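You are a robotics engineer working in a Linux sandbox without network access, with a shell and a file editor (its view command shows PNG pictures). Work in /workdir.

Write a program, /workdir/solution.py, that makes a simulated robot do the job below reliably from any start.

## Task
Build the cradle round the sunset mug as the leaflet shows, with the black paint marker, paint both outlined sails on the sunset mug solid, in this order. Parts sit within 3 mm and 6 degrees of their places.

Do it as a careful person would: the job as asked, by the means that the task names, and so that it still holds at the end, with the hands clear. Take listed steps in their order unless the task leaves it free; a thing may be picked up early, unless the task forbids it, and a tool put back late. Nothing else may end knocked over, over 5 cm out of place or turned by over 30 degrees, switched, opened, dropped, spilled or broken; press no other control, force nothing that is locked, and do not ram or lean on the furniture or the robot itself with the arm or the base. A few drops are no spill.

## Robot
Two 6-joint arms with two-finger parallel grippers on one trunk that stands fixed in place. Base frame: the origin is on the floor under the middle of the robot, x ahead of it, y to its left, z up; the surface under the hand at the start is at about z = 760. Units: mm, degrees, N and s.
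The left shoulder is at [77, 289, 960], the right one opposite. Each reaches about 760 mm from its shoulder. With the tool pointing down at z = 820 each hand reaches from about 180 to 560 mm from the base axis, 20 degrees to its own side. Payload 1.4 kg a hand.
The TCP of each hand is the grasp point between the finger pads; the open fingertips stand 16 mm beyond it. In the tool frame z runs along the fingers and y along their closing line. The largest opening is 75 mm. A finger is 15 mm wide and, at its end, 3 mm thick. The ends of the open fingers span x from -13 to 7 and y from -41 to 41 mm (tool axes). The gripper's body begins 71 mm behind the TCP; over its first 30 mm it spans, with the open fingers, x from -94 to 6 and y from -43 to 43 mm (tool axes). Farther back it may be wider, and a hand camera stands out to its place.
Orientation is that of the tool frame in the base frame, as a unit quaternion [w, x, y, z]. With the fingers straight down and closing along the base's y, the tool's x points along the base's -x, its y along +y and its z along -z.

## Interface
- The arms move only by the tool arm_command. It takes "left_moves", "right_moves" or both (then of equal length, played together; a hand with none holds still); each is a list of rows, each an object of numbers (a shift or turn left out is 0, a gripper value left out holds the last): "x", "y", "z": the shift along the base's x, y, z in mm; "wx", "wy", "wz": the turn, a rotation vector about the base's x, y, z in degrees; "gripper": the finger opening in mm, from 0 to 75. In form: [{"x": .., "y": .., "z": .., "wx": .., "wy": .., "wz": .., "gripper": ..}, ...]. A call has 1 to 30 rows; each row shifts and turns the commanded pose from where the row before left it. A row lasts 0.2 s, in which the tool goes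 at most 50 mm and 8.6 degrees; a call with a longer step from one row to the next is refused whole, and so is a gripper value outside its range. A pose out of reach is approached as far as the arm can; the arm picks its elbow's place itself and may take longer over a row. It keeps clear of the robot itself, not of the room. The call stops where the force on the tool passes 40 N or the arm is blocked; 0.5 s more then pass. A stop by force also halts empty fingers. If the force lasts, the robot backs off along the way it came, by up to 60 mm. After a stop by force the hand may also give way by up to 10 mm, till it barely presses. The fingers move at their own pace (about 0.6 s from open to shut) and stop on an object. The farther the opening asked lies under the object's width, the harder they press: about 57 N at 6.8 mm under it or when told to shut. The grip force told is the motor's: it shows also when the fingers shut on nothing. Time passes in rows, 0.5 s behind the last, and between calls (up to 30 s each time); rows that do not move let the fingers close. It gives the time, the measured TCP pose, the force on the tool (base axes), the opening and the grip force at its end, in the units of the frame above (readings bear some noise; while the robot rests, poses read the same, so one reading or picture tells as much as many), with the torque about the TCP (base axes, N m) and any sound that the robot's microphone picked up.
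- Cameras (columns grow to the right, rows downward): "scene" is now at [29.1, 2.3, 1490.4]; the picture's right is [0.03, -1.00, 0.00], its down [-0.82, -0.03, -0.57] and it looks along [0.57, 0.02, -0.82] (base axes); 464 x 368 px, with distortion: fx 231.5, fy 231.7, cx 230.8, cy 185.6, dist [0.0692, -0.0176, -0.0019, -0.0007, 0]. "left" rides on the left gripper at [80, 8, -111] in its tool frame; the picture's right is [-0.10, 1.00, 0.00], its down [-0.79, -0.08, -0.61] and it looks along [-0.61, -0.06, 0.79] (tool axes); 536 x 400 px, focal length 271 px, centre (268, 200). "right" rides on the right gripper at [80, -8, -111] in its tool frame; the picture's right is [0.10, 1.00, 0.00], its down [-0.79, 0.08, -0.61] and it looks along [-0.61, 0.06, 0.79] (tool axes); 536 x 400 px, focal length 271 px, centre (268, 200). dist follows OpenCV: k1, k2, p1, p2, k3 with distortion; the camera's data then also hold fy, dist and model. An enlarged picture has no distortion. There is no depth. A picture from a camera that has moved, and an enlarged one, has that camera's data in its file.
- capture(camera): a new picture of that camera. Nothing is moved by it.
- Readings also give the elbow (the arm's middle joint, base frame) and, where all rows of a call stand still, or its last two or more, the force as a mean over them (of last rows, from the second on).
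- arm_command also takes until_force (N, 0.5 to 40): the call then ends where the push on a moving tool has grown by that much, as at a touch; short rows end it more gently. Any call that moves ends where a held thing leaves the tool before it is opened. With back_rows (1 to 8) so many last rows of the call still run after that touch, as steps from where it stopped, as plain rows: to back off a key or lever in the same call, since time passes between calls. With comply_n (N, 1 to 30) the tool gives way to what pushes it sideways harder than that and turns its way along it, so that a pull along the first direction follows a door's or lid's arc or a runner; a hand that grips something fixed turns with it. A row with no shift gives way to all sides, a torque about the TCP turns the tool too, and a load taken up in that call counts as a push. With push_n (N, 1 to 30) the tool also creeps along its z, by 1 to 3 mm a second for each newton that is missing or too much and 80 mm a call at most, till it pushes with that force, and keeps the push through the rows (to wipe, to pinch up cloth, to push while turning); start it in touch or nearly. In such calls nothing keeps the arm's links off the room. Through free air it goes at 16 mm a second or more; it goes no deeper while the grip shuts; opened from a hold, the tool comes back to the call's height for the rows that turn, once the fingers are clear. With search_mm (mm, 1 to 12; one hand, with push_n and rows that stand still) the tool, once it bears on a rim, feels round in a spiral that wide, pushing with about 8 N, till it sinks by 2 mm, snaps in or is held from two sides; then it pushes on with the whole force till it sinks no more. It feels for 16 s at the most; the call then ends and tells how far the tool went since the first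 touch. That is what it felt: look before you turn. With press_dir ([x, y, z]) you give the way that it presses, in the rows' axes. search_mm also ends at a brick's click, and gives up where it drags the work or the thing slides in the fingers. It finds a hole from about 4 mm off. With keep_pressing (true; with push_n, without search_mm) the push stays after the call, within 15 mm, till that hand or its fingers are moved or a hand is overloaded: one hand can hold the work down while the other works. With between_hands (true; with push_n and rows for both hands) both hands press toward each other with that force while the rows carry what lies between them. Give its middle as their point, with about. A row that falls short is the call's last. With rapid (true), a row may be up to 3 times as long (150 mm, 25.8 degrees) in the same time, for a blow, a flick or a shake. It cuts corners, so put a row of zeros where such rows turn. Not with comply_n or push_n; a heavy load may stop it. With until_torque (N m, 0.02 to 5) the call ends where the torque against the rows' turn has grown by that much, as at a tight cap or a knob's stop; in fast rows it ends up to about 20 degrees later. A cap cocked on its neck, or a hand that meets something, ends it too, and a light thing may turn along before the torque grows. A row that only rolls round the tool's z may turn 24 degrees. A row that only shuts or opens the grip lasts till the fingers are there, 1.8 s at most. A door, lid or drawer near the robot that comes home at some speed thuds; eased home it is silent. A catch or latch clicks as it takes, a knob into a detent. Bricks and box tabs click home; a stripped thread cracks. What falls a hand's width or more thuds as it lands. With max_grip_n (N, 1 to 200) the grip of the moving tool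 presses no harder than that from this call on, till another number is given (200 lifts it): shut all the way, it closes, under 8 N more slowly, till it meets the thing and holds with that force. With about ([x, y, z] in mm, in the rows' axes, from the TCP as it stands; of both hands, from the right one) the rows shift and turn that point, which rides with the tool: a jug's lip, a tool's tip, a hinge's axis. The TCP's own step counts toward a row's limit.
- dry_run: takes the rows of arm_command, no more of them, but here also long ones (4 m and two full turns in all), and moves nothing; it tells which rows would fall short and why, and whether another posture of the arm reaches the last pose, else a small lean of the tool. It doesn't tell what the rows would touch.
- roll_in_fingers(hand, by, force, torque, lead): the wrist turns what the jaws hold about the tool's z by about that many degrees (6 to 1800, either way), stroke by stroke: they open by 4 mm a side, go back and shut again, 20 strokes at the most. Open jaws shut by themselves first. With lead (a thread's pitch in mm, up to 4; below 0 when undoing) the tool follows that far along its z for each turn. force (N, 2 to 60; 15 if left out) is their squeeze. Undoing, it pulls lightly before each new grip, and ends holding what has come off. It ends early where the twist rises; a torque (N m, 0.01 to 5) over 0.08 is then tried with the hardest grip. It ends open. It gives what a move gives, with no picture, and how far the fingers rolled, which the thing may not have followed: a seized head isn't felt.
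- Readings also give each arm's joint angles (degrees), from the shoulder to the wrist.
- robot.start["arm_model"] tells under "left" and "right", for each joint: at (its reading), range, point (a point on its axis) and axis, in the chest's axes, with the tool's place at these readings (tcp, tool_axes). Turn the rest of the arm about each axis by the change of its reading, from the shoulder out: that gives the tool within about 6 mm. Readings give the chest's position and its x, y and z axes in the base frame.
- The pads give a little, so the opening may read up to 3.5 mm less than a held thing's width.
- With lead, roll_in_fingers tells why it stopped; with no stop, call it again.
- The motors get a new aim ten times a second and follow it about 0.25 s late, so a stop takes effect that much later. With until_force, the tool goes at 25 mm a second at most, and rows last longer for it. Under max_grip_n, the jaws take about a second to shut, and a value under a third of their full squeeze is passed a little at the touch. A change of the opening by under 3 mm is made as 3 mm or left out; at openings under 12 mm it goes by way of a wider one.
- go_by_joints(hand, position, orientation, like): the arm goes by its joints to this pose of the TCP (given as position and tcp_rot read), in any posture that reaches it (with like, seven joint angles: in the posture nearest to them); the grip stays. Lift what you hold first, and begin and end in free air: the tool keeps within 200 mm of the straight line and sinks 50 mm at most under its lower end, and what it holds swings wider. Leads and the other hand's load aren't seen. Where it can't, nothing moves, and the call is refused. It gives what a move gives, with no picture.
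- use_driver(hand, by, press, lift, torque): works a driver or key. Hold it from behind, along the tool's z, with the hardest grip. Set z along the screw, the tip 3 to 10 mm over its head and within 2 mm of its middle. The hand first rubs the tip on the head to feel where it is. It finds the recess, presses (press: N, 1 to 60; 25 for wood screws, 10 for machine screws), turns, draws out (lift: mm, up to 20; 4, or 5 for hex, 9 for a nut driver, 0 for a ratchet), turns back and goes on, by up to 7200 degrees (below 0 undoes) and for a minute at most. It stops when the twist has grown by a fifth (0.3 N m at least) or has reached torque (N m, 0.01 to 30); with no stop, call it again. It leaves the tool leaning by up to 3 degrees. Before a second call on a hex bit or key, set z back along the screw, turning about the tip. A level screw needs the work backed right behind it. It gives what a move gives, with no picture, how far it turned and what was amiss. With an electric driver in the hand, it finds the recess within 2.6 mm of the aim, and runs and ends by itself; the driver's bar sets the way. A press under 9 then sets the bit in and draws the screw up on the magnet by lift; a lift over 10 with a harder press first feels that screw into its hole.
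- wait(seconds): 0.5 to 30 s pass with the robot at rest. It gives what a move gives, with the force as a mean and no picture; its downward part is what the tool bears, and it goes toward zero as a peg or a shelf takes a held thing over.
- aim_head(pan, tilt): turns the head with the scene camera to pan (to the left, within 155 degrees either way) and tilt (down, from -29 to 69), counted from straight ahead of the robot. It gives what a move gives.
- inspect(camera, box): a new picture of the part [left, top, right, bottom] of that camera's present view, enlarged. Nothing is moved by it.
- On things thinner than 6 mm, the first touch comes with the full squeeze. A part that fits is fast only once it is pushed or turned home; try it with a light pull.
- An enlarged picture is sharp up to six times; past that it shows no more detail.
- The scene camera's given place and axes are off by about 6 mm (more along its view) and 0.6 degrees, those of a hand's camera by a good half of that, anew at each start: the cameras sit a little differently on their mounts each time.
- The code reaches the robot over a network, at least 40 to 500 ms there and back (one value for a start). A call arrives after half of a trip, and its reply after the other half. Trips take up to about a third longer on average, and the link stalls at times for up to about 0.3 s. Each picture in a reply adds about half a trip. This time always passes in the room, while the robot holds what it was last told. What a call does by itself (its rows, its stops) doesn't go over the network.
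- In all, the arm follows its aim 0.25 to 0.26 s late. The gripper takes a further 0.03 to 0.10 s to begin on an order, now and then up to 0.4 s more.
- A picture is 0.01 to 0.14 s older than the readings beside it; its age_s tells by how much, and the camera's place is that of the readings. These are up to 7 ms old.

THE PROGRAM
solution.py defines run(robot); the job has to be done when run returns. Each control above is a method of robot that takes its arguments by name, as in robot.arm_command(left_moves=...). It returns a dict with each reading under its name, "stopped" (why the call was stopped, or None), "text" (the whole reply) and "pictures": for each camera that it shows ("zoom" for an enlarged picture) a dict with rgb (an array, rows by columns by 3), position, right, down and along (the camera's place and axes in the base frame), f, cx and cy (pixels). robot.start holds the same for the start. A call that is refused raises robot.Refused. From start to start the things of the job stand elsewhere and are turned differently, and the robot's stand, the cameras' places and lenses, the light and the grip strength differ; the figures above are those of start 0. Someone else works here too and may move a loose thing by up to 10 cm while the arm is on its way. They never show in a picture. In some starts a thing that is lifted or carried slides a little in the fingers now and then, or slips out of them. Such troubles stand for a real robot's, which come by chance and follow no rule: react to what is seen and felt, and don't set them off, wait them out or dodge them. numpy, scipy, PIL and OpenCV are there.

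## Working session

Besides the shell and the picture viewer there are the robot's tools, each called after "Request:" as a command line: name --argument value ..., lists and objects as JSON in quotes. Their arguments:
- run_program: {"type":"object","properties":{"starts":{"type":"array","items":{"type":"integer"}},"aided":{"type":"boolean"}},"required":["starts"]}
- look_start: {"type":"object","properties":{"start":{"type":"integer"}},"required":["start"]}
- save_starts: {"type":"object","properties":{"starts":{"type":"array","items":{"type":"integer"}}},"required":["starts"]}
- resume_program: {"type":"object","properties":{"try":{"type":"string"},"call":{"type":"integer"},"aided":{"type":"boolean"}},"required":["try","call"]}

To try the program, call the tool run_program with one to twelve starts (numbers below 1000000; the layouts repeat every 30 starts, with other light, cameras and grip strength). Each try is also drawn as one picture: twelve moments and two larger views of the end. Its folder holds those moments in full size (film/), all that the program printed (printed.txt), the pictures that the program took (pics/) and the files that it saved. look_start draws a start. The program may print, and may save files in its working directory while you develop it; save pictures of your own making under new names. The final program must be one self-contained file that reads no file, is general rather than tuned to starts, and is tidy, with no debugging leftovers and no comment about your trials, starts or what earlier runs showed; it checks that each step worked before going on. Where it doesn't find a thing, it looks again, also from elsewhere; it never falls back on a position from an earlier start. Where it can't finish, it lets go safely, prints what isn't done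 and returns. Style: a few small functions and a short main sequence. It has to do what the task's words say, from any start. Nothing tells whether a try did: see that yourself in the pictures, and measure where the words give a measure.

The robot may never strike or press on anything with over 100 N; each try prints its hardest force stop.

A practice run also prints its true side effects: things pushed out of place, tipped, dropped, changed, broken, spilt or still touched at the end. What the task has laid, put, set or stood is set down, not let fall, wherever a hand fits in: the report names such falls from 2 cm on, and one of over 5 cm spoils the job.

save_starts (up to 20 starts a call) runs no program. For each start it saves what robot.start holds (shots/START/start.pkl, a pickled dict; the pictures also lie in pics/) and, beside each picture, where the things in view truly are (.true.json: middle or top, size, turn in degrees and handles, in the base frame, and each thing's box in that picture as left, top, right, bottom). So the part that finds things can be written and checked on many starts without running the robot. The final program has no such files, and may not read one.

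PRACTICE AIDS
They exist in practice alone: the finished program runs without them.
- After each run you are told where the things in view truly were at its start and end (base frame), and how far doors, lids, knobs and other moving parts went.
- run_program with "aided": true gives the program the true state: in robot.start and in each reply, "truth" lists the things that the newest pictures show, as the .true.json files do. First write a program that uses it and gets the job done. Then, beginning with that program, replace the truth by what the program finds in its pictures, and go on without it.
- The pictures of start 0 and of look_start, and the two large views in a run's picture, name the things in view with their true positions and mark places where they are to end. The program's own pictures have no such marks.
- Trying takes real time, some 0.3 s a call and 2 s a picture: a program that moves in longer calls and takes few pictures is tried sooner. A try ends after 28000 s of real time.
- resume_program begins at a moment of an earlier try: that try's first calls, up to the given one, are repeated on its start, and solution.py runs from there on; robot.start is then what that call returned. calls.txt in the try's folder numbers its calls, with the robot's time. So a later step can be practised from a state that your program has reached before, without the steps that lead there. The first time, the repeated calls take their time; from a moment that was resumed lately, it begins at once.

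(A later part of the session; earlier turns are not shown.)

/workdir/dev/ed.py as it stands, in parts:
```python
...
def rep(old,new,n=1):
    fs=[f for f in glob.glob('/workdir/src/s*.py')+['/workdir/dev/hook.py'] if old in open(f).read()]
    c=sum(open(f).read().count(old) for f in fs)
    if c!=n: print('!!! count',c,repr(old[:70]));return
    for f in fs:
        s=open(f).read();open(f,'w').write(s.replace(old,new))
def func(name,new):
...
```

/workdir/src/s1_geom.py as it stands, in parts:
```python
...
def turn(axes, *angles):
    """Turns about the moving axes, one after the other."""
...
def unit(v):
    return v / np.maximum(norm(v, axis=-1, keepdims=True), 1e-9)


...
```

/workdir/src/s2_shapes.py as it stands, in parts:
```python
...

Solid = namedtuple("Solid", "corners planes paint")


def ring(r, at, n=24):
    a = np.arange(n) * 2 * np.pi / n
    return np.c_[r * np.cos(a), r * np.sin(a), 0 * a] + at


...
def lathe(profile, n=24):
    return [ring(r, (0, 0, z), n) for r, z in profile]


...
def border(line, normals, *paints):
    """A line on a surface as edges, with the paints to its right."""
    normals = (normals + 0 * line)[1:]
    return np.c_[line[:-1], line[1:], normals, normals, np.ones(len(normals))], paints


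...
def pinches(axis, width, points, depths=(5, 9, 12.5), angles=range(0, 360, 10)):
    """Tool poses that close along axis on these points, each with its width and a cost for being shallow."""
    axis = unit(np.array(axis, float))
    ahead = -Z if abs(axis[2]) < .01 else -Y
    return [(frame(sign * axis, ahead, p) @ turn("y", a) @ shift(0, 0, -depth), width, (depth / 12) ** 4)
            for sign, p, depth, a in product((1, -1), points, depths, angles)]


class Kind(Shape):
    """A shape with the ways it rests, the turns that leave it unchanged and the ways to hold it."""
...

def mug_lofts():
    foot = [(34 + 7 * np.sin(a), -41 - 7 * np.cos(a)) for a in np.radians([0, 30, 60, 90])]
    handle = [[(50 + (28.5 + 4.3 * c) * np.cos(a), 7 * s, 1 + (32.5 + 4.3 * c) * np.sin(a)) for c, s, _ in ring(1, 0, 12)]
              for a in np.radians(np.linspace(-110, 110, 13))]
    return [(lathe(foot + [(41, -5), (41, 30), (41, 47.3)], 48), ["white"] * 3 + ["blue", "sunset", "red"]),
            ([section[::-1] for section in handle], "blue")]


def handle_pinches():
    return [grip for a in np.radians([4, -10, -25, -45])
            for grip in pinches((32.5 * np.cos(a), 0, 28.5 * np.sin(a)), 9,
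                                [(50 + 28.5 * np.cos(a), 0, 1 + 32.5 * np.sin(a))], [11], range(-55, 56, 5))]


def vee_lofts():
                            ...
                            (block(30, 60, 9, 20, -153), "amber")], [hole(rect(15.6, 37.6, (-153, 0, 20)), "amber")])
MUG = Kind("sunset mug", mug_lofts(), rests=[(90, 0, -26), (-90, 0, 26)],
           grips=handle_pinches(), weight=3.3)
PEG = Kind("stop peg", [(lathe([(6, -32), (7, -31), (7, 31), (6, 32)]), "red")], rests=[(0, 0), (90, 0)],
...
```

```bash
cd /workdir && cat src/s7_skills.py dev/hook.py
```

```text
# ---------------------------------------------------------------- looking with a hand

def park(arm, bench):
    travel(arm, bench, pointing((200, 560 * SIDE[arm.side], 1000), 60 * SIDE[arm.side], 10))


def view_from_above(arm, bench, thing):
    """Takes the open hand to where its camera sees the thing best, and gives that picture."""
    target, size = spot(thing.pose), thing.kind.radius
    poses = np.array([pointing(target, arm.bearing(target), tilt, roll) @ shift(.15 * size + .6 * far, 0, -75 - size - far)
                      for tilt, roll, far in product((0, 12, 25, 37, 50), (0, -40, 40, -80, 80), (0, 60, 150))])
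    costs = tool_costs(arm, poses, 75, bench.obstacles()) + norm(spot(poses) - target, axis=1) / 80
    shown = np.array([len(shown_outline(thing.kind, thing.pose, spot(T @ arm.camera), 3, bench.but(thing))) for T in poses])
    if not np.isfinite(costs).any():
        raise Setback(f"the {thing.kind.name} is out of the {arm.side} hand's reach")
    travel(arm, bench, poses[np.argmin(costs - 3 * shown / (shown.max() + 1))], gripper=75)
    return arm.look(thing.corners, 40 if thing.kind is BASE else 30)


def anchor(arm, thing, seen):
    """Makes arm and thing agree. The hand sees better how a small thing is turned, the head the base."""
    if thing.kind is BASE:
        arm.calibrate(seen, thing.pose)
    else:
        arm.offset = arm.offset + spot(thing.pose) - spot(seen)
        thing.pose = moved_to(seen, spot(thing.pose))


def possible_turns(thing):
    if thing.kind in (BASE, MUG):
        return np.array([turn("z", a) @ thing.pose for a in range(-9, 10, 3)])
    leans = [turn(axis, a) for axis in "xy" for a in range(0, 360, 20)] if thing.kind in (REST, PAD) else []
    return np.array([thing.pose] + [yaw @ T for T in thing.kind.rests + leans[1:9] + leans[19:27] for yaw in yaws(15)])


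def examine(arm, bench, thing):
    """Finds just how a thing lies, from the hand's picture and the head's together."""
    kind, others, turns = thing.kind, bench.but(thing), possible_turns(thing)
    arm.offset = arm.calibrated_offset
    near = view_from_above(arm, bench, thing)
    far_scores, far_rays = match_paints(kind, turns, bench.view, spot(thing.pose), 15, others)
    near_scores, near_rays = match_paints(kind, turns, near, spot(thing.pose), 16 + kind.radius / 4, others)
    found = []
    for k in best_distinct(turns, (far_scores + near_scores) * (near_scores > .3), 10):
        T = bench.rested(kind, turns[k], far_rays[k])
        seen = moved_to(T, near.eye + near_rays[k] * norm(spot(T) - near.eye))
        tilt = 10 if kind.radius < 50 else 3
        seen, hits = fit(kind, seen, near, 3 + kind.radius / 10, (6, 6, 4, tilt, tilt, 10), others + arm.hiders())
        T, far_hits = fit(kind, moved_to(seen, spot(T)), bench.view, 4, (9, 9, .3, .5, .5, 1), others)
        paints = sum(match_paints(kind, [P], view, spot(P), 1, others)[0][0] for P, view in ((seen, near), (T, bench.view)))
        if hits.mean() > .5:
            found.append((paints + .5 * (hits.mean() + far_hits.mean()), T, seen))
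    if not found:
        thing.lost = True
        bench.decoys.append((thing, spot(thing.pose)))
        raise Setback(f"the {kind.name} is not where it was")
    _, T, seen = max(found, key=lambda f: f[0])
    if kind is not BASE:
        ray = unit(spot(T) - bench.view.eye)
        T = bench.rested(kind, T, ray)
        rise = seen[2, 3] - T[2, 3]
        thing.pose = shift(ray * rise / ray[2] * (abs(rise) > 6)) @ T
    anchor(arm, thing, seen)


def refit(arm, bench, thing, doubt, slack=5, axes=np.eye(4)):
    """The pose at which a new picture from the hand shows a thing that is about where it is thought to be."""
    others = bench.but(thing) + arm.hiders()
    if arm.held and arm.held.kind is not thing.kind:
        others.append(Thing(arm.held.kind, arm.pose @ arm.held.pose))
    view, best = arm.look(thing.corners, slack + 7), (.45, None)
    for start in np.vstack([np.zeros(3), ring(1, 0, 6), ring(2, 0, 8)]):
        pose, hits = fit(thing.kind, shift(view.pose[:3, :3] @ start * slack) @ thing.pose, view, slack, doubt, others, axes)
        best = max(best, (hits.mean() - .03 * norm(start), pose), key=lambda b: b[0])
        if best[0] > .88:
            break
    if best[1] is None:
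        raise Setback(f"the {thing.kind.name} is not seen where it should be")
    return best[1]


def sight(arm, bench, thing):
    tilt = 1 if thing.kind in (PEG, MARKER, MUG) else 2
    anchor(arm, thing, refit(arm, bench, thing, (3, 3, 2, tilt, tilt, 3)))


def gauge(arm, bench):
    """Measures how the held thing sits between the fingers."""
    kind = arm.held.kind
    doubt = (4, 4, 4, 6, 6, 6) if kind is MUG else (3, .5, 3, 1, 6, 1)
    arm.held.pose = inv(arm.pose) @ refit(arm, bench, Thing(kind, arm.pose @ arm.held.pose), doubt, 6, arm.pose)


# ---------------------------------------------------------------- picking and placing

def grasp(arm, bench, thing, tool, width):
    """Closes the fingers on a thing; tool is the hand's pose in the thing's frame."""
    opening = min(width + 16, 75)
    back = shift(12 * Z - 16 * (thing.pose @ tool)[:3, 2])
    arm.grip(opening)
    travel(arm, bench, back @ thing.pose @ tool)
    sight(arm, bench, thing)
    goal, trim = thing.pose @ tool, np.zeros(3)
    tips = np.array(list(product((-5.5, 6.5), (-opening / 2 - 2, opening / 2 + 2), [16])))
    sunk = max(0, .5 - heights(goal[None], tips).min())
    goal = shift(goal[:3, 2] * sunk / goal[2, 2]) @ goal
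    for _ in range(4):
        arm.follow(*arm.run_up(shift(trim) @ back @ goal, shift(trim) @ goal))
        miss = spot(arm.pose) - spot(goal)
        #D LOG('   miss', miss, 'sunk', sunk)
        if norm(miss) < 2.2:
            break
        trim -= .8 * miss.clip(-3, 3)
    if norm(miss) < 5:
        if sunk:
            arm.grip(width + 4)
            arm.follow(Leg(arm.joints(shift(-2 * Z) @ arm.pose), 3, -1.5 * Z))
        arm.grip(0)
    if not width - 4.5 < arm.opening < width + 3:
        let_go(arm)
        raise Setback(f"the fingers missed the {thing.kind.name}")


def pick(plan, bench):
    arm, thing = plan.arm, plan.thing
    grasp(arm, bench, thing, plan.tool, plan.width)
    felt = inv(arm.pose) @ thing.pose @ plan.tool
    arm.held, thing.lost, thing.seat = Thing(thing.kind, shift(spot(felt) * (1, 0, 1)) @ inv(plan.tool)), True, None
    arm.go(shift(32 * Z) @ arm.pose, pace=4)
    gauge(arm, bench)


def let_go(arm, away=np.zeros(3)):
    """Eases off, opens a little and draws back."""
    arm.lean *= 0
    arm.follow(Leg(arm.joints(arm.pose)), laden=False)
    arm.held = None
    arm.grip(min(arm.opening + 12, 75))
    clear = shift(12 * Z - 14 * arm.pose[:3, 2] + .2 * away) @ arm.pose
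    arm.go(clear, shift(12 * Z + .8 * away) @ clear, pace=5)


def set_down(arm, bench, thing, place):
    travel(arm, bench, shift(20 * Z) @ place @ inv(arm.held.pose))
    gauge(arm, bench)
    goal = nearest_twin(thing.kind, place, arm.pose @ arm.held.pose) @ inv(arm.held.pose)
    arm.follow(Leg(arm.joints(goal), 3), Leg(arm.joints(shift(-3 * Z) @ goal), 3, -(1 + thing.kind.weight / 2) * Z))
    thing.pose = arm.pose @ arm.held.pose
    let_go(arm)


def nearest_twin(kind, place, pose):
    """Of the poses that look like place, the one turned least from pose."""
    twins = kind.twins if kind not in (PEG, MARKER) else np.array([T @ yaw for T in kind.twins[[0, -1]] for yaw in yaws(1)])
    return place @ twins[((place @ twins)[:, :3, :3] * pose[:3, :3]).sum((1, 2)).argmax()]


def aim_at_seat(arm, bench, step):
    """Looks at the base and at what takes the part, and gives the part's place."""
    sight(arm, bench, bench.the(BASE))
    host = bench.the(step.host)
    if host.kind is not BASE:
        host.pose = refit(arm, bench, host, (.7, .7, .2, .4, .4, 1), 3)
    return host.pose @ step.place


def insert(arm, bench, step):
    """Lands the held part lightly, sees how far off it is and tries again, till it sinks into its seat."""
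    trim, depth = np.zeros(6), step.depth
    place = aim_at_seat(arm, bench, step)
    gauge(arm, bench)
    for attempt in range(16):
        place = nearest_twin(step.kind, place, arm.pose @ arm.held.pose)
        asked, held = shift(ring(.6, 0, 16)[7 * attempt % 16] * (attempt > 3)) @ place, arm.held.pose
        hover, landing = (shift(lift * Z) @ nudge(asked, trim) @ inv(held) for lift in (depth + HOVER - 3, depth - 3))
        arm.follow(*arm.run_up(hover, landing), Leg(arm.joints(landing), 3, -1.5 * Z))
        trim -= .8 * gap(arm.pose @ held, asked).clip(-4, 4) * (1, 1, 0, 0, 0, 1)
        seen = aim_at_seat(arm, bench, step)
        gauge(arm, bench)
        off = gap(arm.pose @ arm.held.pose, nearest_twin(step.kind, seen, place))
        #D LOG('  insert', attempt, 'off', off, 'trim', trim)
        if off[2] < depth - 3.5 or norm(off[:2]) < 1 and off[2] < 2:
            return arm.follow(Leg(arm.joints(shift(-(off[2] + 1) * Z) @ arm.pose), 2, -3 * Z))
        place = seen
    raise Setback(f"the {step.kind.name} does not go into its seat")


def seat(arm, bench, thing, step, place):
    """Puts the held part into its seat, lets go and checks how it sits."""
    away, arm.offset = bench.the(BASE).pose[:3, :3] @ step.away, arm.calibrated_offset
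    travel(arm, bench, shift(away + (step.depth + HOVER + 4) * Z) @ place @ inv(arm.held.pose))
    insert(arm, bench, step)
    thing.pose, thing.lost = arm.pose @ arm.held.pose, False
    let_go(arm, away * (1, 1, 0))
    place = aim_at_seat(arm, bench, step)
    thing.pose = place = nearest_twin(thing.kind, place, thing.pose)
    thing.pose = refit(arm, bench, thing, (2, 2, 2, 3, 3, 3))
    off = gap(thing.pose, nearest_twin(thing.kind, place, thing.pose))
    #D LOG('  sits', off)
    if norm(off[:3]) > 2.6 or norm(off[3:]) > 5:
        raise Setback(f"the {thing.kind.name} does not sit right")
    thing.seat = step


def take(bench, thing, plan_for):
    """Looks closely at a thing and picks it up; sets it down again unless the hold is final. Gives the plan."""
    arm, plan = None, plan_for(thing)
    for _ in range(2):
        if plan.arm is not arm:
            arm = plan.arm
            examine(arm, bench, thing)
            plan = plan_for(thing, first=arm)
            if plan.arm is not arm:
                park(arm, bench)
    if not np.isfinite(plan.cost):
        raise Setback(f"no way to take hold of the {thing.kind.name}")
    pick(plan, bench)
    if not plan.final:
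        set_down(plan.arm, bench, thing, plan.put)
    return plan


def put_aside(arm, bench):
    """Sets down what the hand holds, in any way that it can."""
    thing = next(t for t in bench.things if t.kind is arm.held.kind and t.lost)
    as_held = moved_to(arm.pose @ arm.held.pose, np.zeros(3))
    for rests in (thing.kind.rests, [as_held]):
        places = np.vstack(resting_poses(bench, thing, rests)[:, None] @ thing.kind.twins)
        costs = tool_costs(arm, places @ inv(arm.held.pose), arm.opening + 12, bench.obstacles())
        if np.isfinite(costs).any():
            return set_down(arm, bench, thing, places[costs.argmin()])
    raise Setback(f"no place to set the {thing.kind.name} down")


def in_sight(bench, kind):
    things = [t for t in bench.but() if t.kind is kind and not t.seat]
    if not things or bench.the(BASE).lost:
        raise Setback(f"no {(BASE if things else kind).name} in sight")
    return things


def add_part(arms, bench):
    """Makes one move toward the leaflet's next step; tells whether the cradle was complete."""
    step = next((s for s in LEAFLET if not any(t.seat is s for t in bench.things)), None)
    if step is None:
        return True

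    def plan_for(thing, **options):
        return plan_move(arms, bench, thing, *seat_costs(arms, bench, thing, step), **options)

    def bother(thing):
        return min(plan_for(thing, by_table=False).cost, 30) + norm(spot(thing.pose) - spot(bench.the(BASE).pose)) / 25

    plan = take(bench, min(in_sight(bench, step.kind), key=bother), plan_for)
    if plan.final:
        seat(plan.arm, bench, plan.thing, step, plan.put)


def drag(arm, base, route):
    tool, force = inv(base.pose) @ arm.pose, np.zeros(3)
    for goal in route:
        for _ in range(4):
            way = between(base.pose, goal, int(norm(gap(goal, base.pose)) / 110) + 1)
            arm.follow(*(Leg(arm.joints(T @ tool), 12, force) for T in way))
            base.pose = arm.pose @ inv(tool)
            short = (spot(goal @ tool) - spot(arm.pose)) * (1, 1, 0)
            #D LOG('  drag', short, force, gap(base.pose, goal), arm.opening)
            if norm(short) < 14:
                break
            force = (force + .12 * short).clip(-8, 8)
    let_go(arm)
    base.pose = shift(*spot(base.pose)[:2], TABLE) @ turn("z", gap(base.pose, np.eye(4))[5])


def fetch_base(arms, bench):
    """Draws the base near by its edge, or turns it to the work place by its middle; tells whether it was there."""
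    arm, base = arms[1], in_sight(bench, BASE)[0]
    place = work_place(arm, np.clip(arm.bearing(spot(base.pose)), -25, 25))
    off = gap(base.pose, place)
    if norm(off[:2]) < 25 and abs(off[5]) < 8 or any(t.seat for t in bench.things):
        return True
    examine(arm, bench, base)
    near = norm(off[:2]) < 110
    costs = grip_costs([arm], BASE, np.array([base.pose, place][:1 + near]), bench.obstacles(base), 45 * Z).sum(0)
    grip = np.where((BASE.widths > 20) == near, costs, np.inf).argmin()
    route = drag_route(arm, bench, BASE.grips[grip], near)
    grasp(arm, bench, base, BASE.grips[grip], BASE.widths[grip])
    drag(arm, base, route)


def take_marker(arm, bench, direct):
    """Moves toward holding the marker nib first, in view of the hand's camera; tells whether it is so held."""
    nib = inv(MARKER.grips)[:, :3, 2]
    costs = np.where((nib[:, 0] > 0) & (nib[:, 2] > .4), 20 * abs(nib[:, 2] - .5), np.inf)

    def plan_for(thing, **options):
        return plan_move([arm], bench, thing, costs, MARKER.grips, direct=direct, **options)

    return take(bench, in_sight(bench, MARKER)[0], plan_for).final




# ================================================================ DEV HOOKS
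import pickle, io, base64, zlib, traceback, time as _time
np.set_printoptions(precision=1, suppress=True, linewidth=200)
_G = globals()
class _Abort(BaseException): pass
class _Dev: calls = 0; clock = 0; n = 0; setbacks = 0; arms = []; bench = None; truth = None; pic = None; depth = 0
def LOG(*a):
    with open('log.txt', 'a') as f:
        f.write(f"{_Dev.calls} {_Dev.clock:.0f}s " + ' '.join(' '.join((f'{x:.2f}' if isinstance(x, (float, np.floating)) else str(x)).split()).replace('[ ', '[') for x in a) + '\n')
class _Proxy:
    def __init__(s, r): s._r = r; s.start = r.start; s.Refused = r.Refused
    def __getattr__(s, name):
        def call(**k):
            _Dev.calls += 1
            r = getattr(s._r, name)(**k)
            _Dev.clock = r.get('clock', _Dev.clock); _Dev.truth = r.get('truth') or _Dev.truth; _Dev.last = r
            if r.get('stopped'): LOG('STOPPED', r['stopped'])
            if 'sound' in r.get('text', '').lower() or r.get('sound'): LOG('SOUND', [l for l in r['text'].split('\n') if 'sound' in l.lower()])
            if _Dev.clock > DEV.get('until', 1e9): raise _Abort('time')
            return r
        return call
def _draw(view, things, others=(), cols=((0, 255, 0), (255, 0, 255), (0, 255, 255))):
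    im = (view.image * 190).clip(0, 255).astype(np.uint8).copy()
    for k, t in enumerate(things):
        P = shown_outline(t.kind, t.pose, view.eye, 6 * norm(apply(t.pose, t.kind.corners.mean(0)) - view.eye) / view.f, others)[:, :3]
        for u in view.project(apply(t.pose, P)):
            if abs(u).max() < 5000: cv2.circle(im, tuple((u * 16).round().astype(int).tolist()), 14, cols[min(k, len(cols) - 1)], -1, cv2.LINE_AA, 4)
    return im
def SAVE(im, tag):
    im = np.ascontiguousarray(im[..., ::-1]); cv2.putText(im, f'{_Dev.calls} {tag}', (5, 22), 0, .7, (0, 255, 255), 2)
    cv2.imwrite(f'v{_Dev.calls:04d}_{tag}.jpg', im, [1, 85])
def _named():
    d = {k: v for k, v in _G.items() if isinstance(v, (Shape, type)) and not k.startswith('_') and (isinstance(v, Shape) or v.__module__ == Shape.__module__)}
    d.update({f'step{k}': s for k, s in enumerate(LEAFLET)}); d['robot'] = _Dev.robot
    return d
def _dumps(x):
    ids = {id(v): k for k, v in _named().items()}
    class P(pickle.Pickler):
        def persistent_id(s, o): return ids.get(id(o))
    f = io.BytesIO(); P(f).dump(x); return f.getvalue()
def _loads(b):
    class U(pickle.Unpickler):
        def persistent_load(s, k): return _named()[k]
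    return U(io.BytesIO(b)).load()
def SNAP(tag='', extra=None):
    b = _Dev.bench; v, b.view = b.view, None
    lens = [a.lens for a in _Dev.arms]
    for a in _Dev.arms:
        a.lens = dict(a.lens); a.lens['rgb'] = (np.zeros_like(a.lens['rgb']) + table_colour(a.lens['rgb']) - 1).astype(np.uint8)
    open(f'snap{_Dev.calls:04d}{tag}.pkl', 'wb').write(zlib.compress(_dumps((_Dev.arms, b, _Dev.calls, extra))))
    b.view = v
    for a, l in zip(_Dev.arms, lens): a.lens = l
def _wrap(owner, name, before=None, after=None):
    f = _G[name] if owner is None else getattr(owner, name)
    def g(*a, **k):
        c = before(*a, **k) if before else None
        r = f(*a, **k)
        if after: after(r, c, *a, **k)
        return r
    _G.__setitem__(name, g) if owner is None else setattr(owner, name, g)
def _nm(t): return t.kind.name.split()[-1]
def _p(T): return gap(T, np.eye(4))
_fit0 = fit
def _fit(shape, T, view, slack, doubt, others=(), axes=np.eye(4)):
    r = _fit0(shape, T, view, slack, doubt, others, axes); _Dev.fits.append((r[1].mean(), r[0], T, view, others, len(r[1]))); del _Dev.fits[:-60]; return r
_Dev.fits = []; fit = _fit
_refit0 = refit
def refit(arm, bench, thing, *a, **k):
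    _Dev.fits = []; T = None
    if DEV.get('snaps'): SNAP('r', (arm, thing, a, k))
    try:
        T = _refit0(arm, bench, thing, *a, **k); return T
    finally:
        if _Dev.fits:
            h, T, T0, view, others, n = max(_Dev.fits, key=lambda f: (f[1] is T, f[0]))
            LOG('   refit', _nm(thing), h, n, gap(T, T0)); SAVE(_draw(view, [Thing(thing.kind, T)], others), _nm(thing))
def _ex(r, c, arm, bench, thing):
    LOG('  examined', _nm(thing), gap(thing.pose, c), 'off', arm.offset, 'zero', arm.zero)
    v = _Dev.view; v.pose = arm.pose @ arm.camera; v.eye = spot(v.pose); SAVE(_draw(v, [thing]), 'ex' + _nm(thing))
_wrap(None, 'examine', lambda arm, bench, thing: thing.pose, _ex)
_wrap(None, 'view_from_above', None, lambda r, c, *a: (setattr(_Dev, 'view', r), SNAP('e', a[::2])))
_wrap(None, 'pick', lambda p, b: LOG('PICK', _nm(p.thing), p.arm.side, 'cost', p.cost, 'w', p.width, 'final', p.final, spot(p.thing.pose), 'tilt', np.degrees(np.arccos(-(p.thing.pose @ p.tool)[2, 2])), 'q', p.arm.joints(p.thing.pose @ p.tool).round(), 'put', spot(p.put)))
_wrap(None, 'grasp', None, lambda r, c, arm, bench, thing, tool, width: LOG('  grasped', arm.opening, gap(arm.pose, thing.pose @ tool)))
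_wrap(None, 'seat', None, lambda r, c, arm, bench, thing, step, place: LOG('SEATED', _nm(thing)))
def _sv(r, c, bench):
    LOG('survey lost:', [_nm(t) for t in bench.things if t.lost], 'base', _p(bench.the(BASE).pose)[[0, 1, 5]]); SAVE(_draw(bench.view, bench.but() + bench.clutter, cols=[(0, 255, 0)] * len(bench.but()) + [(255, 0, 255)]), 'map')
_wrap(Bench, 'survey', lambda b: SNAP(), _sv)
def _sb(s, *a):
    LOG('SETBACK', *a); _Dev.setbacks += 1
    if _Dev.setbacks > DEV.get('setbacks', 99): raise _Abort('setbacks ' + str(a))
Setback.__init__ = _sb
_run0 = run
def run(robot):
    robot = _Dev.robot = _Proxy(robot)
    if DEV.get('state'):
        arms, bench, _Dev.calls, _ = _loads(zlib.decompress(base64.b64decode(DEV['state'])))
        Arm.__init__ = lambda s, r, side: s.__dict__.update(arms[side == 'right'].__dict__)
        b0 = Bench.__init__
        Bench.__init__ = lambda s, r: (b0(s, r), s.__dict__.update(bench.__dict__))[0]
    _wrap(Arm, '__init__', None, lambda r, c, s, *a: _Dev.arms.append(s)); _wrap(Bench, '__init__', None, lambda r, c, s, *a: setattr(_Dev, 'bench', s))
    try: _G.get('experiment', _run0)(robot)
    except _Abort as e: print('ABORT', e)
    except Exception: LOG(traceback.format_exc()[-900:]); print(traceback.format_exc()[-700:])
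    print('clock', _Dev.clock, 'calls', _Dev.calls)
```

```bash
cd /workdir && cat dev/t23.py dev/t22.py dev/load.py dev/viz.py dev/ed.py dev/t13.py dev/t15.py; cat dev/l dev/v; ls runs | tr '\n' ' '
```

```text
exec(open('t22.py').read().split("for it,")[0])
def body(R=41,top=47.7,foot=-47.7,fr=6.5,a0=52,zb=-45.3,rb=39.3,zh=-8):
    ft=[(R-fr+fr*np.sin(a),foot+fr-fr*np.cos(a)) for a in np.radians([0,30,60,90])]
    n=np.array([turn('z',a)[:3,0] for a in np.linspace(a0,360-a0,40)])
    return Shape([(lathe(ft+[(R,-5),(R,30),(R,top-2),(R-.6,top-.6),(R-2,top)],48),['white']*3+['blue','sunset','red','blue','blue'])],
      [border(rb*n[::-1]+zb*Z,unit(n[::-1]-Z),'blue'),border(R*n[:22]+zh*Z,n[:22],'blue'),border(R*n[0]+np.outer((-41,top-2),Z),n[0],'blue','sunset','red','amber')])
P=dict(top=47.7,foot=-47.7,fr=6.5,zb=-45.3,rb=39.5,zh=-8);M0=B@LEAFLET[3].place@shift(0,0,-5);Ms=[M0]*len(V)
for sig,step in [(3,.4),(2,.3),(2,.2),(1.5,.15)]:
    S=body(**P);Ms=[fit(S,M,v,3,(1,1,1,1,1,1),o)[0] for M,v,o in zip(Ms,V,O)];best=score(S,Ms,sig)
    for k in P:
        for d in (step,-step):
            while True:
                Q=dict(P);Q[k]+=d;s=score(body(**Q),Ms,sig)
                if s<=best+1e-4:break
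                best,P=s,Q
print(round(best,3),{k:round(v,1) for k,v in P.items()})
G=np.array([gap(inv(B)@M,LEAFLET[3].place) for M in Ms]);print(G,np.median(G,0))
from scipy.interpolate import CubicSpline
A=np.radians(np.linspace(-105,105,15))
def handle(p):
    r=CubicSpline(np.linspace(A[0],A[-1],7),p[:7])(A)
    return np.array([[(50+(q+p[7]*c)*np.cos(a),p[8]*s,(q+p[7]*c)*np.sin(a)) for c,s,_ in ring(1,0,12)] for a,q in zip(A,r)])@turn('z',p[9])[:3,:3].T
blue=[cv2.morphologyEx(v.paint('blue'),cv2.MORPH_CLOSE,disc(6)) for v in V];ok=[1-v.cover([Thing(S,M),o[-1]],grow=14) for v,M,o in zip(V,Ms,O)]
blue=[cv2.dilate(b,disc(1)) for b in blue]
def loss(p):
    H=handle(p);t=0
    for v,M,b,k in zip(V,Ms,blue,ok):
        m=np.zeros(b.shape,np.uint8);uv=v.project(apply(M,H))
        for i in range(14): fill(m,uv[i:i+2].reshape(-1,2),1)
        t+=(abs(m-b)*k*cv2.dilate(m,np.ones((41,41)))).sum()
    return t
p=np.array([33,32,31,30,32,34,35,4.2,7,0.]);best=loss(p);print(best)
for step in (1,1,.5,.5,.25,.25,.12):
    for k in range(10):
        for d in (step,-step):
            while True:
                q=p.copy();q[k]+=d;s=loss(q)
                if s>=best:break
                best,p=s,q
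print(best,p,CubicSpline(np.linspace(A[0],A[-1],7),p[:7])(A))
exec(open('load.py').read())
out,B,lens=pickle.load(open('../runs/025_start1/mug.pkl','rb'));D=pickle.load(open('/tmp/mugD.pkl','rb'))
P=dict(R=41,top=47.7,foot=-47.7,fr=7.5,hx=50.6,ha=29.5,hb=33.5,hz=1,ht=4,hw=6.5,egg=0,a0=51,zb=-44.5,zh=-8)
def model(R,top,foot,fr,hx,ha,hb,hz,ht,hw,egg,a0,zb,zh):
    ft=[(R-fr+fr*np.sin(a),foot+fr-fr*np.cos(a)) for a in np.radians([0,30,60,90])]
    handle=[[(hx+(ha+ht*c)*np.cos(a)+egg*np.sin(2*a),hw*s,hz+(hb+ht*c)*np.sin(a)) for c,s,_ in ring(1,0,12)] for a in np.radians(np.linspace(-99,99,15))]
    n=np.array([turn('z',a)[:3,0] for a in np.linspace(a0,360-a0,40)])
    return Shape([(lathe(ft+[(R,-5),(R,30),(R,top-2),(R-.6,top-.6),(R-2,top)],48),['white']*3+['blue','sunset','red','blue','blue']),(handle,'blue')],
      [border(R*n[::-1]+zb*Z,n[::-1],'blue'),border(R*n[:22]+zh*Z,n[:22],'blue'),border(R*n[0]+np.outer((zb,top-2),Z),n[0],'blue','sunset','red','amber')])
V=[picture_view(o[2][1],d[0],lens) for o,d in zip(out,D)];O=[[Thing(s.kind,B@s.place) for s in LEAFLET[:3]]+[Thing(fingers(75),d[1])] for d in D]
M0=B@LEAFLET[3].place@shift(0,0,-4.5);Ms=[M0]*len(V)
def score(S,Ms,sig):
    t=0
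    for v,M,o in zip(V,Ms,O):
        L=shown_outline(S,M,v.eye,1.,o[-1:]);L=L[v.inside(v.project(apply(M,L[:,:3])))];uv=v.project(apply(M,L[:,:3]))
        n=unit(v.project(apply(M,L[:,:3]+.1*L[:,3:6]))-uv)[:,::-1]*(1,-1);off,st=edges_across(v,uv,n,int(3*sig),S.edge_paints,L[:,6])
        t+=(np.minimum(st*3,1)*np.exp(-.5*(off/sig)**2)).max(1).mean()
    return t/len(V)
for it,(sig,step) in enumerate([(8,1),(6,1),(4,.6),(3,.4),(2,.3),(2,.3),(1.5,.2),(1.5,.2)]):
    S=model(**P)
    if it: Ms=[fit(S,M,v,3,(1,1,1,1,1,1),o)[0] for M,v,o in zip(Ms,V,O)]
    best=score(S,Ms,sig)
    for k in P:
        if k=='R':continue
        for d in (step,-step):
            while True:
                Q=dict(P);Q[k]+=d;s=score(model(**Q),Ms,sig)
                if s<=best+1e-4:break
                best,P=s,Q
print(round(best,3),{k:round(v,1) for k,v in P.items()})
S=model(**P);G=np.array([gap(inv(B)@M,LEAFLET[3].place) for M in Ms]);print(np.median(G,0),G.std(0),np.array([fit(S,M,v,2,(1,1,1,1,1,1),o)[1].mean() for M,v,o in zip(Ms,V,O)]))
sheet([draw(V[k],[Thing(S,Ms[k])]) for k in (0,2,3,4,6,9)],3)
import glob as _g
for _f in sorted(_g.glob('/workdir/src/s*.py'))+['/workdir/dev/viz.py']: exec(compile(open(_f).read(),_f,'exec'))
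def loadpic(f):
    import json
    f=f.replace('.png','');p=json.load(open(f+'.json'));p['rgb']=cv2.imread(f+'.png')[...,::-1].copy();return p
import pickle,time
np.set_printoptions(precision=2,suppress=True,linewidth=200)
def draw(view,things,scale=1,others=(),col=(0,255,0)):
    im=cv2.resize((view.image*190).clip(0,255).astype(np.uint8),None,fx=scale,fy=scale,interpolation=cv2.INTER_CUBIC)
    for t in things:
        P=shown_outline(t.kind,t.pose,view.eye,4/scale*norm(apply(t.pose,t.kind.corners.mean(0))-view.eye)/view.f,[o for o in others if o is not t])[:,:3]
        for u in (view.project(apply(t.pose,P))+.5)*scale-.5:
            if abs(u).max()<5000: cv2.circle(im,tuple((u*16).round().astype(int).tolist()),10,col if hasattr(t.kind,'name') else (255,0,255),-1,cv2.LINE_AA,4)
    return im
def sheet(ims,cols,name='/workdir/pics/m.png',scale=1):
    h=max(i.shape[0] for i in ims);w=max(i.shape[1] for i in ims)
    o=np.zeros((h*((len(ims)+cols-1)//cols),w*cols,3),np.uint8)
    for k,i in enumerate(ims): o[k//cols*h:k//cols*h+i.shape[0],k%cols*w:k%cols*w+i.shape[1]]=i
    cv2.imwrite(name,cv2.resize(o[...,::-1],None,fx=scale,fy=scale,interpolation=cv2.INTER_AREA))
PC=dict(pale=(255,255,170),amber=(230,160,40),brown=(120,60,20),red=(255,0,0),sunset=(255,0,200),blue=(0,80,255),black=(60,60,60),white=(255,255,255))
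def labels(v):
    L=np.dstack([v.paint(p) for p in PC]+[np.full(v.image.shape[:2],.4)]);return np.array(list(PC.values())+[(0,200,0)],np.uint8)[L.argmax(2)]
def snap(f):
    import io,zlib
    d=dict(globals());d.update({f'step{k}':s for k,s in enumerate(LEAFLET)});d['robot']=None
    class U(pickle.Unpickler):
        def persistent_load(s,k): return d[k]
    return U(io.BytesIO(zlib.decompress(open(f,'rb').read()))).load()
def picat(run,n):
    import glob
    return loadpic(glob.glob(f'/workdir/runs/{run}/pics/{n+1:03d}_*.png')[0])
def picat(run,n):
    import glob
    d=f'/workdir/runs/{run}';C=[int(l.split()[0]) for l in open(d+'/calls.txt') if l.split()[-1] in('inspect','capture')]
    F=sorted(glob.glob(d+'/pics/*.png'),key=lambda f:int(f.split('/')[-1].split('_')[0]))
    return loadpic(F[C.index(n)-len(C)])
import glob
def rep(old,new,n=1):
    fs=[f for f in glob.glob('/workdir/src/s*.py')+['/workdir/dev/hook.py'] if old in open(f).read()]
    c=sum(open(f).read().count(old) for f in fs)
    if c!=n: print('!!! count',c,repr(old[:70]));return
    for f in fs:
        s=open(f).read();open(f,'w').write(s.replace(old,new))
def func(name,new):
    "replace a top-level def/class or a method (name 'Class.m') by new text"
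    import ast
    for f in glob.glob('/workdir/src/s*.py'):
        s=open(f).read();body=ast.parse(s).body;n=None
        for part in name.split('.'):
            n=next((x for x in body if getattr(x,'name',0)==part),None)
            if not n: break
            body=n.body
        if n:
            L=s.split('\n');L[n.lineno-1:n.end_lineno+(0 if new else 2-name.count('.'))]=new.strip('\n').split('\n') if new else [];open(f,'w').write('\n'.join(L));return
    print('!!! no',name)
exec(open('load.py').read())
import sys
ims=[];out={}
for s in map(int,sys.argv[1:]):
    L=pickle.load(open(f'../runs/018_start{s}/log.pkl','rb'));t0=time.time()
    b=Bench(None);v=table_map([picture_view(p) for c,p,r in L[1:7]]);t1=time.time()
    b.take_stock(v)
    print(s,round(time.time()-t1,1),len(b.clutter),np.array([fit(t.kind,t.pose,v,5,FLAT,b.but(t))[1].mean() for t in b.things]))
    pickle.dump(([t.pose for t in b.things],[t.kind.solids[0].corners for t in b.clutter]),open(f'/tmp/bench{s}.pkl','wb'))
    ims.append(draw(b.view,b.things+b.clutter)[60:540,100:1100])
sheet(ims,3,scale=.6)
exec(open('load.py').read())
class R: pass
ims=[];out={'left':[],'right':[]}
for s in range(30):
    r=R();r.start=pickle.load(open(f'../shots/{s}/start.pkl','rb'))
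    for side in SIDE:
        a=Arm(r,side)
        cam0=inv(a.reading)@picture_view(a.lens).pose
        v=picture_view(a.lens,a.camera)
        T,h=fit(fingers(a.opening,FINGER[3:]),np.eye(4),v,2,(3,3,3,.1,.1,.1))
        out[side].append(np.r_[gap(a.camera,cam0)[:3],h.mean()])
        if s<2: ims.append(draw(v,[Thing(fingers(a.opening),np.eye(4))],3)[500:,150:1450])
for k,o in out.items():
    o=np.array(o);print(k,o.mean(0),o.std(0));print(o[:8])
sheet(ims,2,scale=.7)
#!/bin/bash
# compact log: l run [pattern]
grep -E "${2:-PICK|SETBACK|SEATED|sits|STOPPED|SOUND|Error|File}" /workdir/runs/$1*/log.txt | sed 's/\.\([] ]\)/\1/g' | cut -c1-${3:-150}
#!/usr/bin/env python3
# v cols scale run:n,n,n run:n ...   (nearest picture at or before n)
import sys,glob,subprocess
fs=[]
for a in sys.argv[3:]:
    r,ns=a.split(':');r=r.split('/');L=sorted(glob.glob(f'/workdir/runs/{int(r[0]):03d}_*'+(f'start{r[1]}' if r[1:] else '')+'/v*.jpg'))
    for n in ns.split(','):
        k=int(''.join(c for c in n if c.isdigit()));tag=''.join(c for c in n if not c.isdigit())
        fs.append([f for f in L if int(f.split('/')[-1][1:5])<=k and tag in f.split('/')[-1]][-1])
subprocess.run(['python3','/workdir/dev/mont.py',*sys.argv[1:3],*fs])
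002_start1 004_start1 005_start0 006_start0 007_start0 008_start1 009_start1 010_start0 011_start0 012_start5 013_start0 014_start0 015_start0 016_start0 017_start0 018_start0 018_start1 018_start2 018_start20 018_start23 018_start29 018_start3 018_start4 018_start5 018_start6 018_start7 018_start9 019_start5 020_start0 021_start0 022_start0 022_start3 022_start9 023_start0 024_start0 024_start1 025_start1 
```

View /workdir/start0/pics/000_scene.png

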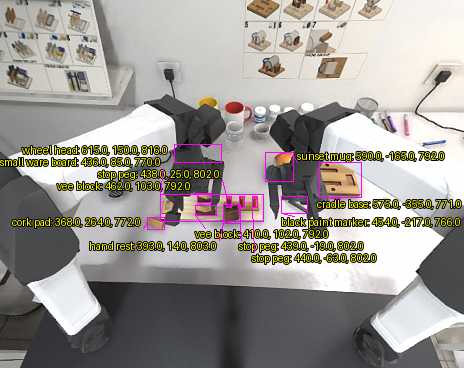

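```bash
cd /workdir/dev && python3 - <<'E'
from ed import *
func('mug_lofts','''
def mug_lofts():
    foot = [(34.7 + 6.3 * np.sin(a), -41.2 - 6.3 * np.cos(a)) for a in np.radians([0, 30, 60, 90])]
    body = lathe(foot + [(41, -5), (41, 30), (41, 45.7), (40.4, 47.1), (39, 47.7)], 48)
    handle = [at + ring(1, 0, 12)[:, :2] @ (3.8 * unit(at - 50 * X), 6.6 * Y) for at in HANDLE]
    return [(body, ["white"] * 3 + ["blue", "sunset", "red", "blue", "blue"]), (handle, "blue")]


def mug_borders():
    """The foot's end of the print, its horizon and its side."""
    out = np.array([turn("z", a)[:3, 0] for a in np.linspace(50, 310, 40)])
    return [border(39 * out[::-1] - 45.7 * Z, unit(out[::-1] - Z), "blue"), border(41 * out[:22] - 7.8 * Z, out[:22], "blue"),
            border(41 * out[0] + np.outer((-41, 45.7), Z), out[0], "blue", "sunset", "red", "amber")]
''')
func('handle_pinches','''
def handle_pinches():
    return [grip for k in (4, 5, 6, 7) for grip in
            pinches(np.cross(Y, HANDLE[k + 1] - HANDLE[k - 1]), 9, [HANDLE[k]], [11], range(-55, 56, 5))]
''')
rep('''MUG = Kind("sunset mug", mug_lofts(), rests=[(90, 0, -26), (-90, 0, 26)],
           grips=handle_pinches(), weight=3.3)''','''MUG = Kind("sunset mug", mug_lofts(), mug_borders(), rests=[(90, 0, -26), (-90, 0, 26)], grips=handle_pinches(), weight=3.3)''')
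rep('''Solid = namedtuple("Solid", "corners planes paint")
''','''Solid = namedtuple("Solid", "corners planes paint")
HANDLE = [50 * X + r * turn("y", 105 - 15 * k)[:3, 0] for k, r in
          enumerate((28.5, 31.5, 33.1, 33.5, 33, 31.8, 30.3, 29.1, 29, 29.8, 31.4, 33.3, 34.5, 34.2, 31.4))]
''')
E
python3 t13.py 0 1 3 5 9 20 && python3 t15.py | grep -E "left|right"; python3 t13.py 0 1 3 5 9 20 >/dev/null
```

```text
0 5.9 18 [0.92 0.73 0.76 0.97 1.   0.76 0.78 0.76 0.98 0.96 0.93]
1 5.7 13 [0.92 0.69 0.77 1.   0.96 0.96 0.77 0.76 0.99 0.9  0.89]
3 6.4 19 [0.93 0.59 0.81 1.   1.   1.   0.79 0.79 0.51 0.94 0.92]
5 7.2 24 [0.82 0.54 0.77 1.   0.78 0.64 0.79 0.8  0.91 0.92 0.92]
9 6.5 13 [0.87 0.57 0.75 1.   1.   1.   0.76 0.76 0.98 0.66 0.97]
20 6.1 17 [0.89 0.62 0.78 1.   1.   0.96 0.78 0.78 0.98 0.75 0.88]
left [ 0.02 -0.02 -0.09  0.5 ] [2.74 2.18 2.62 0.03]
right [0.5  0.2  0.48 0.47] [2.84 1.8  2.27 0.03]
```

View /workdir/pics/m.png

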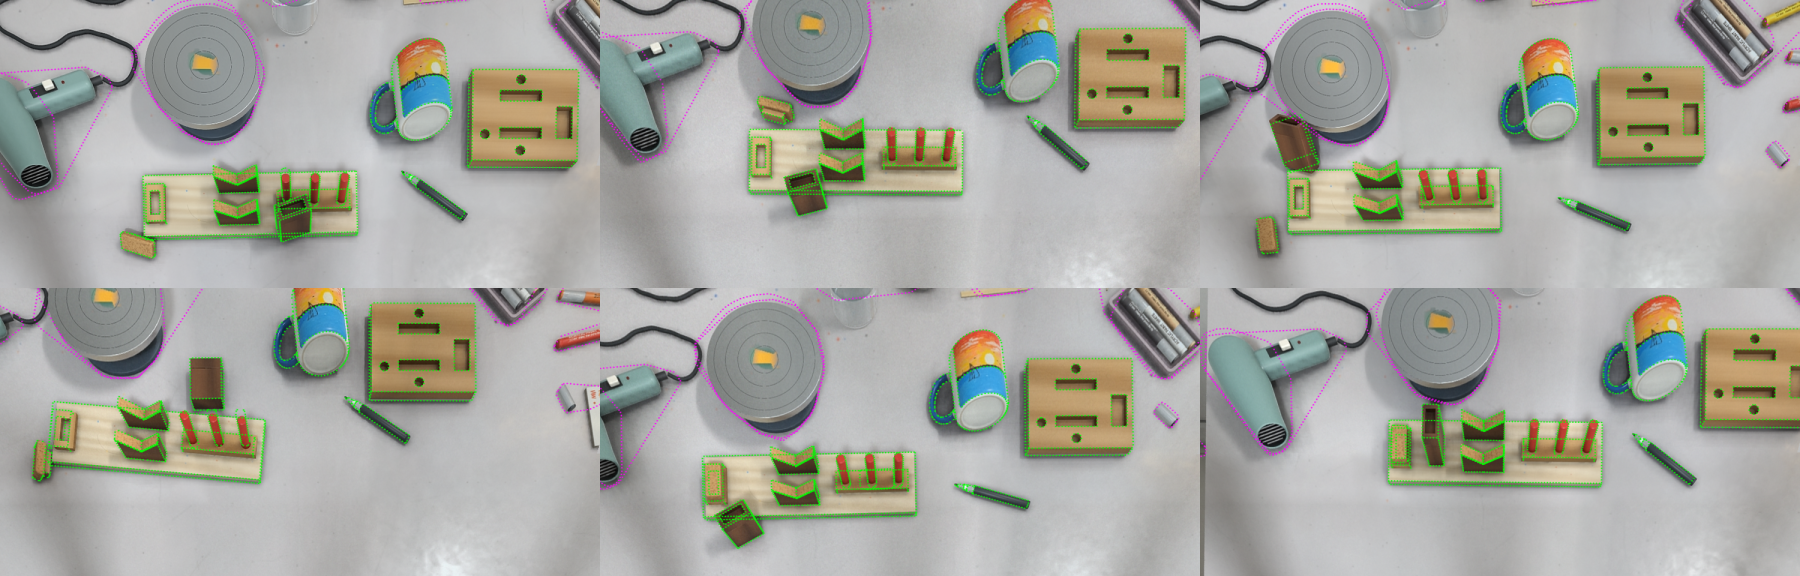

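```bash
cd /workdir && dev/l 024_start0 'drag|grasped|STOPPED|SETBACK|survey' | head -24; dev/l 024_start1 'drag|STOPPED|SETBACK|survey' | head -16; ls runs/024_start0 | grep -v -E '^v|snap' ; sed -n 60,75p runs/024_start0/calls.txt
```

```text
10 12s survey lost: [] base [575.2 -365.7 -0.8]
27 82s grasped 11.00 [-2.6 -1.2 -2.1 -0.2 0.4 -0.1]
44 113s survey lost: [] base [575.1 -365.6 -0.8]
54 152s grasped 9.00 [3.3 -0.5 3 0 -0.8 0.1]
55 155s drag [-25.2 -7.1 0 ] [0 0 0] [27 7.5 0.5 0.5 -4.4 0.5] 9.20
56 157s drag [-12 -3.3 0 ] [-3 -0.9 0 ] [14.1 3.3 -1.2 0.2 -2.4 -0.5] 9.00
57 161s STOPPED stopped in row 18 (right hand): the held thing left the tool; the commanded pose is now the measured one
57 161s SETBACK the right arm stopped: stopped in row 18 (right hand): the held thing left the tool; the commanded pose is now the measured one
65 165s survey lost: [] base [475 -372.6 -11 ]
73 189s grasped 42.70 [0.3 1 0.9 0.4 -0 -0.2]
74 195s drag [-10.9 -0.3 0 ] [0 0 0] [11.5 0.1 -0.8 -0.1 -1.5 -2.6] 42.90
75 202s drag [-29 8.4 0 ] [0 0 0] [31.7 -9.5 -1.6 -1.6 -5.2 -2.7] 42.70
76 204s drag [-14.9 2.5 0 ] [-3.5 1 0 ] [16.1 -3 -2.2 -0.8 -2.2 -1.1] 42.70
77 205s drag [-6.8 1 0 ] [-5.3 1.3 0 ] [7.1 -1.3 -2.5 -0.6 -0.7 -0.5] 42.90
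88 215s survey lost: [] base [395.8 -297.7 89.8]
98 250s grasped 15.00 [0.3 -0.5 -0.6 -0.5 0.8 -0.2]
126 292s survey lost: [] base [391.5 -299.4 89.9]
135 327s grasped 65.10 [0.6 -0.6 -1.3 0.2 0.7 0 ]
172 389s survey lost: [] base [391.5 -299.2 89.9]
182 426s grasped 12.50 [-0 0.6 -1.2 0.5 0.2 -0 ]
209 468s survey lost: [] base [391.4 -299.1 89.8]
218 494s grasped 7.90 [-5.7 3.8 4.6 -0.4 0.5 0.2]
241 547s STOPPED stopped in row 7 (right hand): the held thing left the tool; the commanded pose is now the measured one
241 547s SETBACK the right arm stopped: stopped in row 7 (right hand): the held thing left the tool; the commanded pose is now the measured one
10 9s survey lost: [] base [641.6 -377 -0.4]
23 61s SETBACK the black paint marker is not seen where it should be
31 68s survey lost: [] base [641.5 -377 -0.4]
57 119s survey lost: [] base [641.4 -376.9 -0.5]
68 158s drag [-14.9 -1.7 0 ] [0 0 0] [19.3 1.3 0.8 0.4 -2.9 -2 ] 9.10
69 159s drag [-8.2 -0.4 0 ] [-1.8 -0.2 0 ] [11.7 0.1 0.4 0.5 -1.7 -1.8] 9.10
70 162s STOPPED stopped in row 14 (right hand): the held thing left the tool; the commanded pose is now the measured one
70 162s SETBACK the right arm stopped: stopped in row 14 (right hand): the held thing left the tool; the commanded pose is now the measured one
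78 166s survey lost: [] base [504.7 -381.4 -13 ]
86 189s drag [-21.9 20.3 0 ] [0 0 0] [29.4 -24.3 -1.8 -3.1 -4.9 -3.7] 9.40
87 191s drag [-15.1 13.3 0 ] [-2.6 2.4 0 ] [22.2 -16.8 -1.4 -2.2 -3.6 -3.9] 9.40
88 192s drag [-3.5 3.6 0 ] [-4.4 4 0 ] [9.2 -6.1 -0.4 -0.4 -1 -4.1] 9.60
89 195s drag [-6 6.1 0 ] [-4.4 4 0 ] [14.3 -10.2 -3.6 -0.8 -1.3 -6 ] 10.30
100 204s survey lost: [] base [438.7 -312.9 -21.1]
109 233s drag [-2.5 -5.3 -0 ] [0 0 0] [2.4 6 0.7 1.5 0.1 -2.9] 42.90
111 241s drag [0.4 1.4 -0 ] [0 0 0] [-0.5 -1.8 0.9 -0.5 0.2 -2.8] 42.80
calls.txt
film
film.png
log.txt
pics
printed.txt
solution.py
60 165.8 s inspect
61 166.3 s inspect
62 166.7 s inspect
63 167.1 s inspect
64 167.6 s inspect
65 168.1 s inspect
66 174.0 s arm_command
67 174.3 s inspect
68 176.1 s arm_command
69 178.3 s arm_command
70 178.6 s inspect
71 183.0 s arm_command
72 187.8 s arm_command
73 189.2 s arm_command
74 195.4 s arm_command
75 201.9 s arm_command
```

```bash
cd /workdir && dev/l 024_start1 'PICK|SEATED|insert|sits|SETBACK' 130 | tail -32; ls runs/024_start1 | grep -E '^v02[6-9]|^v03' | tr '\n' ' '
```

```text
20 53s PICK marker right cost 5.97 w 12 final False [541.7 -257.5 766 ] tilt 30.18 q [3 46 87 29 23 -47] put [330 -520 766]
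23 61s SETBACK the black paint marker is not seen where it should be
33 75s PICK marker right cost 4.87 w 12 final False [491.3 -252.1 766.9] tilt 7.03 q [10 52 74 53 6 -34] put [330 -520 766]
70 162s SETBACK the right arm stopped: stopped in row 14 (right hand): the held thing left the tool; the commanded pose is now the
125 262s PICK block left cost 4.57 w 66 final False [543.6 93 778.5] tilt 20.20 q [-23 55 63 47 9 -22] put [310 0 782]
151 320s PICK block right cost 0.68 w 66 final True [296.5 2.4 782.2] tilt 1.01 q [48 35 103 43 1 103] put [387.3 -271.3 793.8]
169 366s insert 0 off [-0.7 0.5 5.6 -1.1 -0.1 -0.1] trim [0.8 -0.9 0 0 0 0 ]
175 374s sits [-0.5 0.3 -0.3 -0.8 0.1 0.3]
175 374s SEATED block
187 394s PICK block left cost 4.12 w 66 final False [489.6 93.6 779 ] tilt 10.30 q [-24 53 67 55 5 -24] put [310 0 782]
211 445s PICK block right cost 0.40 w 66 final True [301.4 -0.6 782.5] tilt 1.28 q [48 39 95 47 -0 68] put [383.7 -331 795.1]
224 472s insert 0 off [-0.3 -0.8 4.8 1.2 0.4 -0.5] trim [0.2 1 0 0 0 0.3]
230 480s sits [-0.4 -0.8 -0.4 0.8 -0.5 -0 ]
230 480s SEATED block
241 498s PICK peg right cost 0.74 w 14 final True [513.1 -76.1 803.1] tilt 1.14 q [24 59 50 72 -1 91] put [326.5 -329.4 804.5]
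257 533s insert 0 off [0.3 2.8 11.2 0.1 -0.4 0.2] trim [-0.5 -1.6 0 0 0 -0.1]
260 538s insert 1 off [-0.8 0.4 4.1 0.2 -0.4 0 ] trim [0.1 -2 0 0 0 -0 ]
266 546s sits [-0.4 0.6 1.2 0.7 1.4 -0.4]
266 546s SEATED peg
276 557s PICK mug right cost 5.43 w 9 final True [654.6 -201 802 ] tilt 49.38 q [27 73 47 25 -35 -3] put [384.7 -300.9 843.7]
296 607s insert 0 off [0.5 2.2 -0.8 -0.1 -1.1 -2.1] trim [-1.1 -1.5 0 0 0 -0.1]
299 613s insert 1 off [3.2 0.9 -3.5 0.2 1.1 1 ] trim [-1.6 -1.8 0 0 0 -0.1]
302 618s insert 2 off [1.1 0.2 0.1 -0.4 -1.2 0.5] trim [-2.2 -1.6 0 0 0 -0.2]
305 624s insert 3 off [2.1 -0.4 -1.2 0.3 -0.7 -0 ] trim [-3.8 -0.8 0 0 0 -0.3]
308 630s insert 4 off [1.5 0.7 -3 -0.3 -1.1 0.1] trim [-4.8 -1.2 0 0 0 -0.3]
311 636s insert 5 off [-0.2 -0.1 -1.2 0.3 -0.3 -0.3] trim [-3.8 -0.8 0 0 0 -0.3]
317 644s sits [2.6 -1.3 -3.6 0.1 0.3 -1.1]
317 644s SETBACK the sunset mug does not sit right
329 661s PICK mug right cost 1.92 w 9 final True [406.5 -327.2 812.5] tilt 7.60 q [-6 17 121 50 -2 53] put [384.6 -300.8 843.8]
332 669s SETBACK the sunset mug is not seen where it should be
v0260_peg.jpg v0265_base.jpg v0266_peg.jpg v0274_map.jpg v0276_exmug.jpg v0279_mug.jpg v0288_mug.jpg v0292_base.jpg v0293_mug.jpg v0295_base.jpg v0296_mug.jpg v0298_base.jpg v0299_mug.jpg v0301_base.jpg v0302_mug.jpg v0304_base.jpg v0305_mug.jpg v0307_base.jpg v0308_mug.jpg v0310_base.jpg v0311_mug.jpg v0316_base.jpg v0317_mug.jpg v0327_map.jpg v0329_exmug.jpg v0332_mug.jpg 
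```

```bash
cd /workdir && dev/v 3 0.7 24/1:276,288,310,311,316,327 && echo ok
```

```text
ok
```

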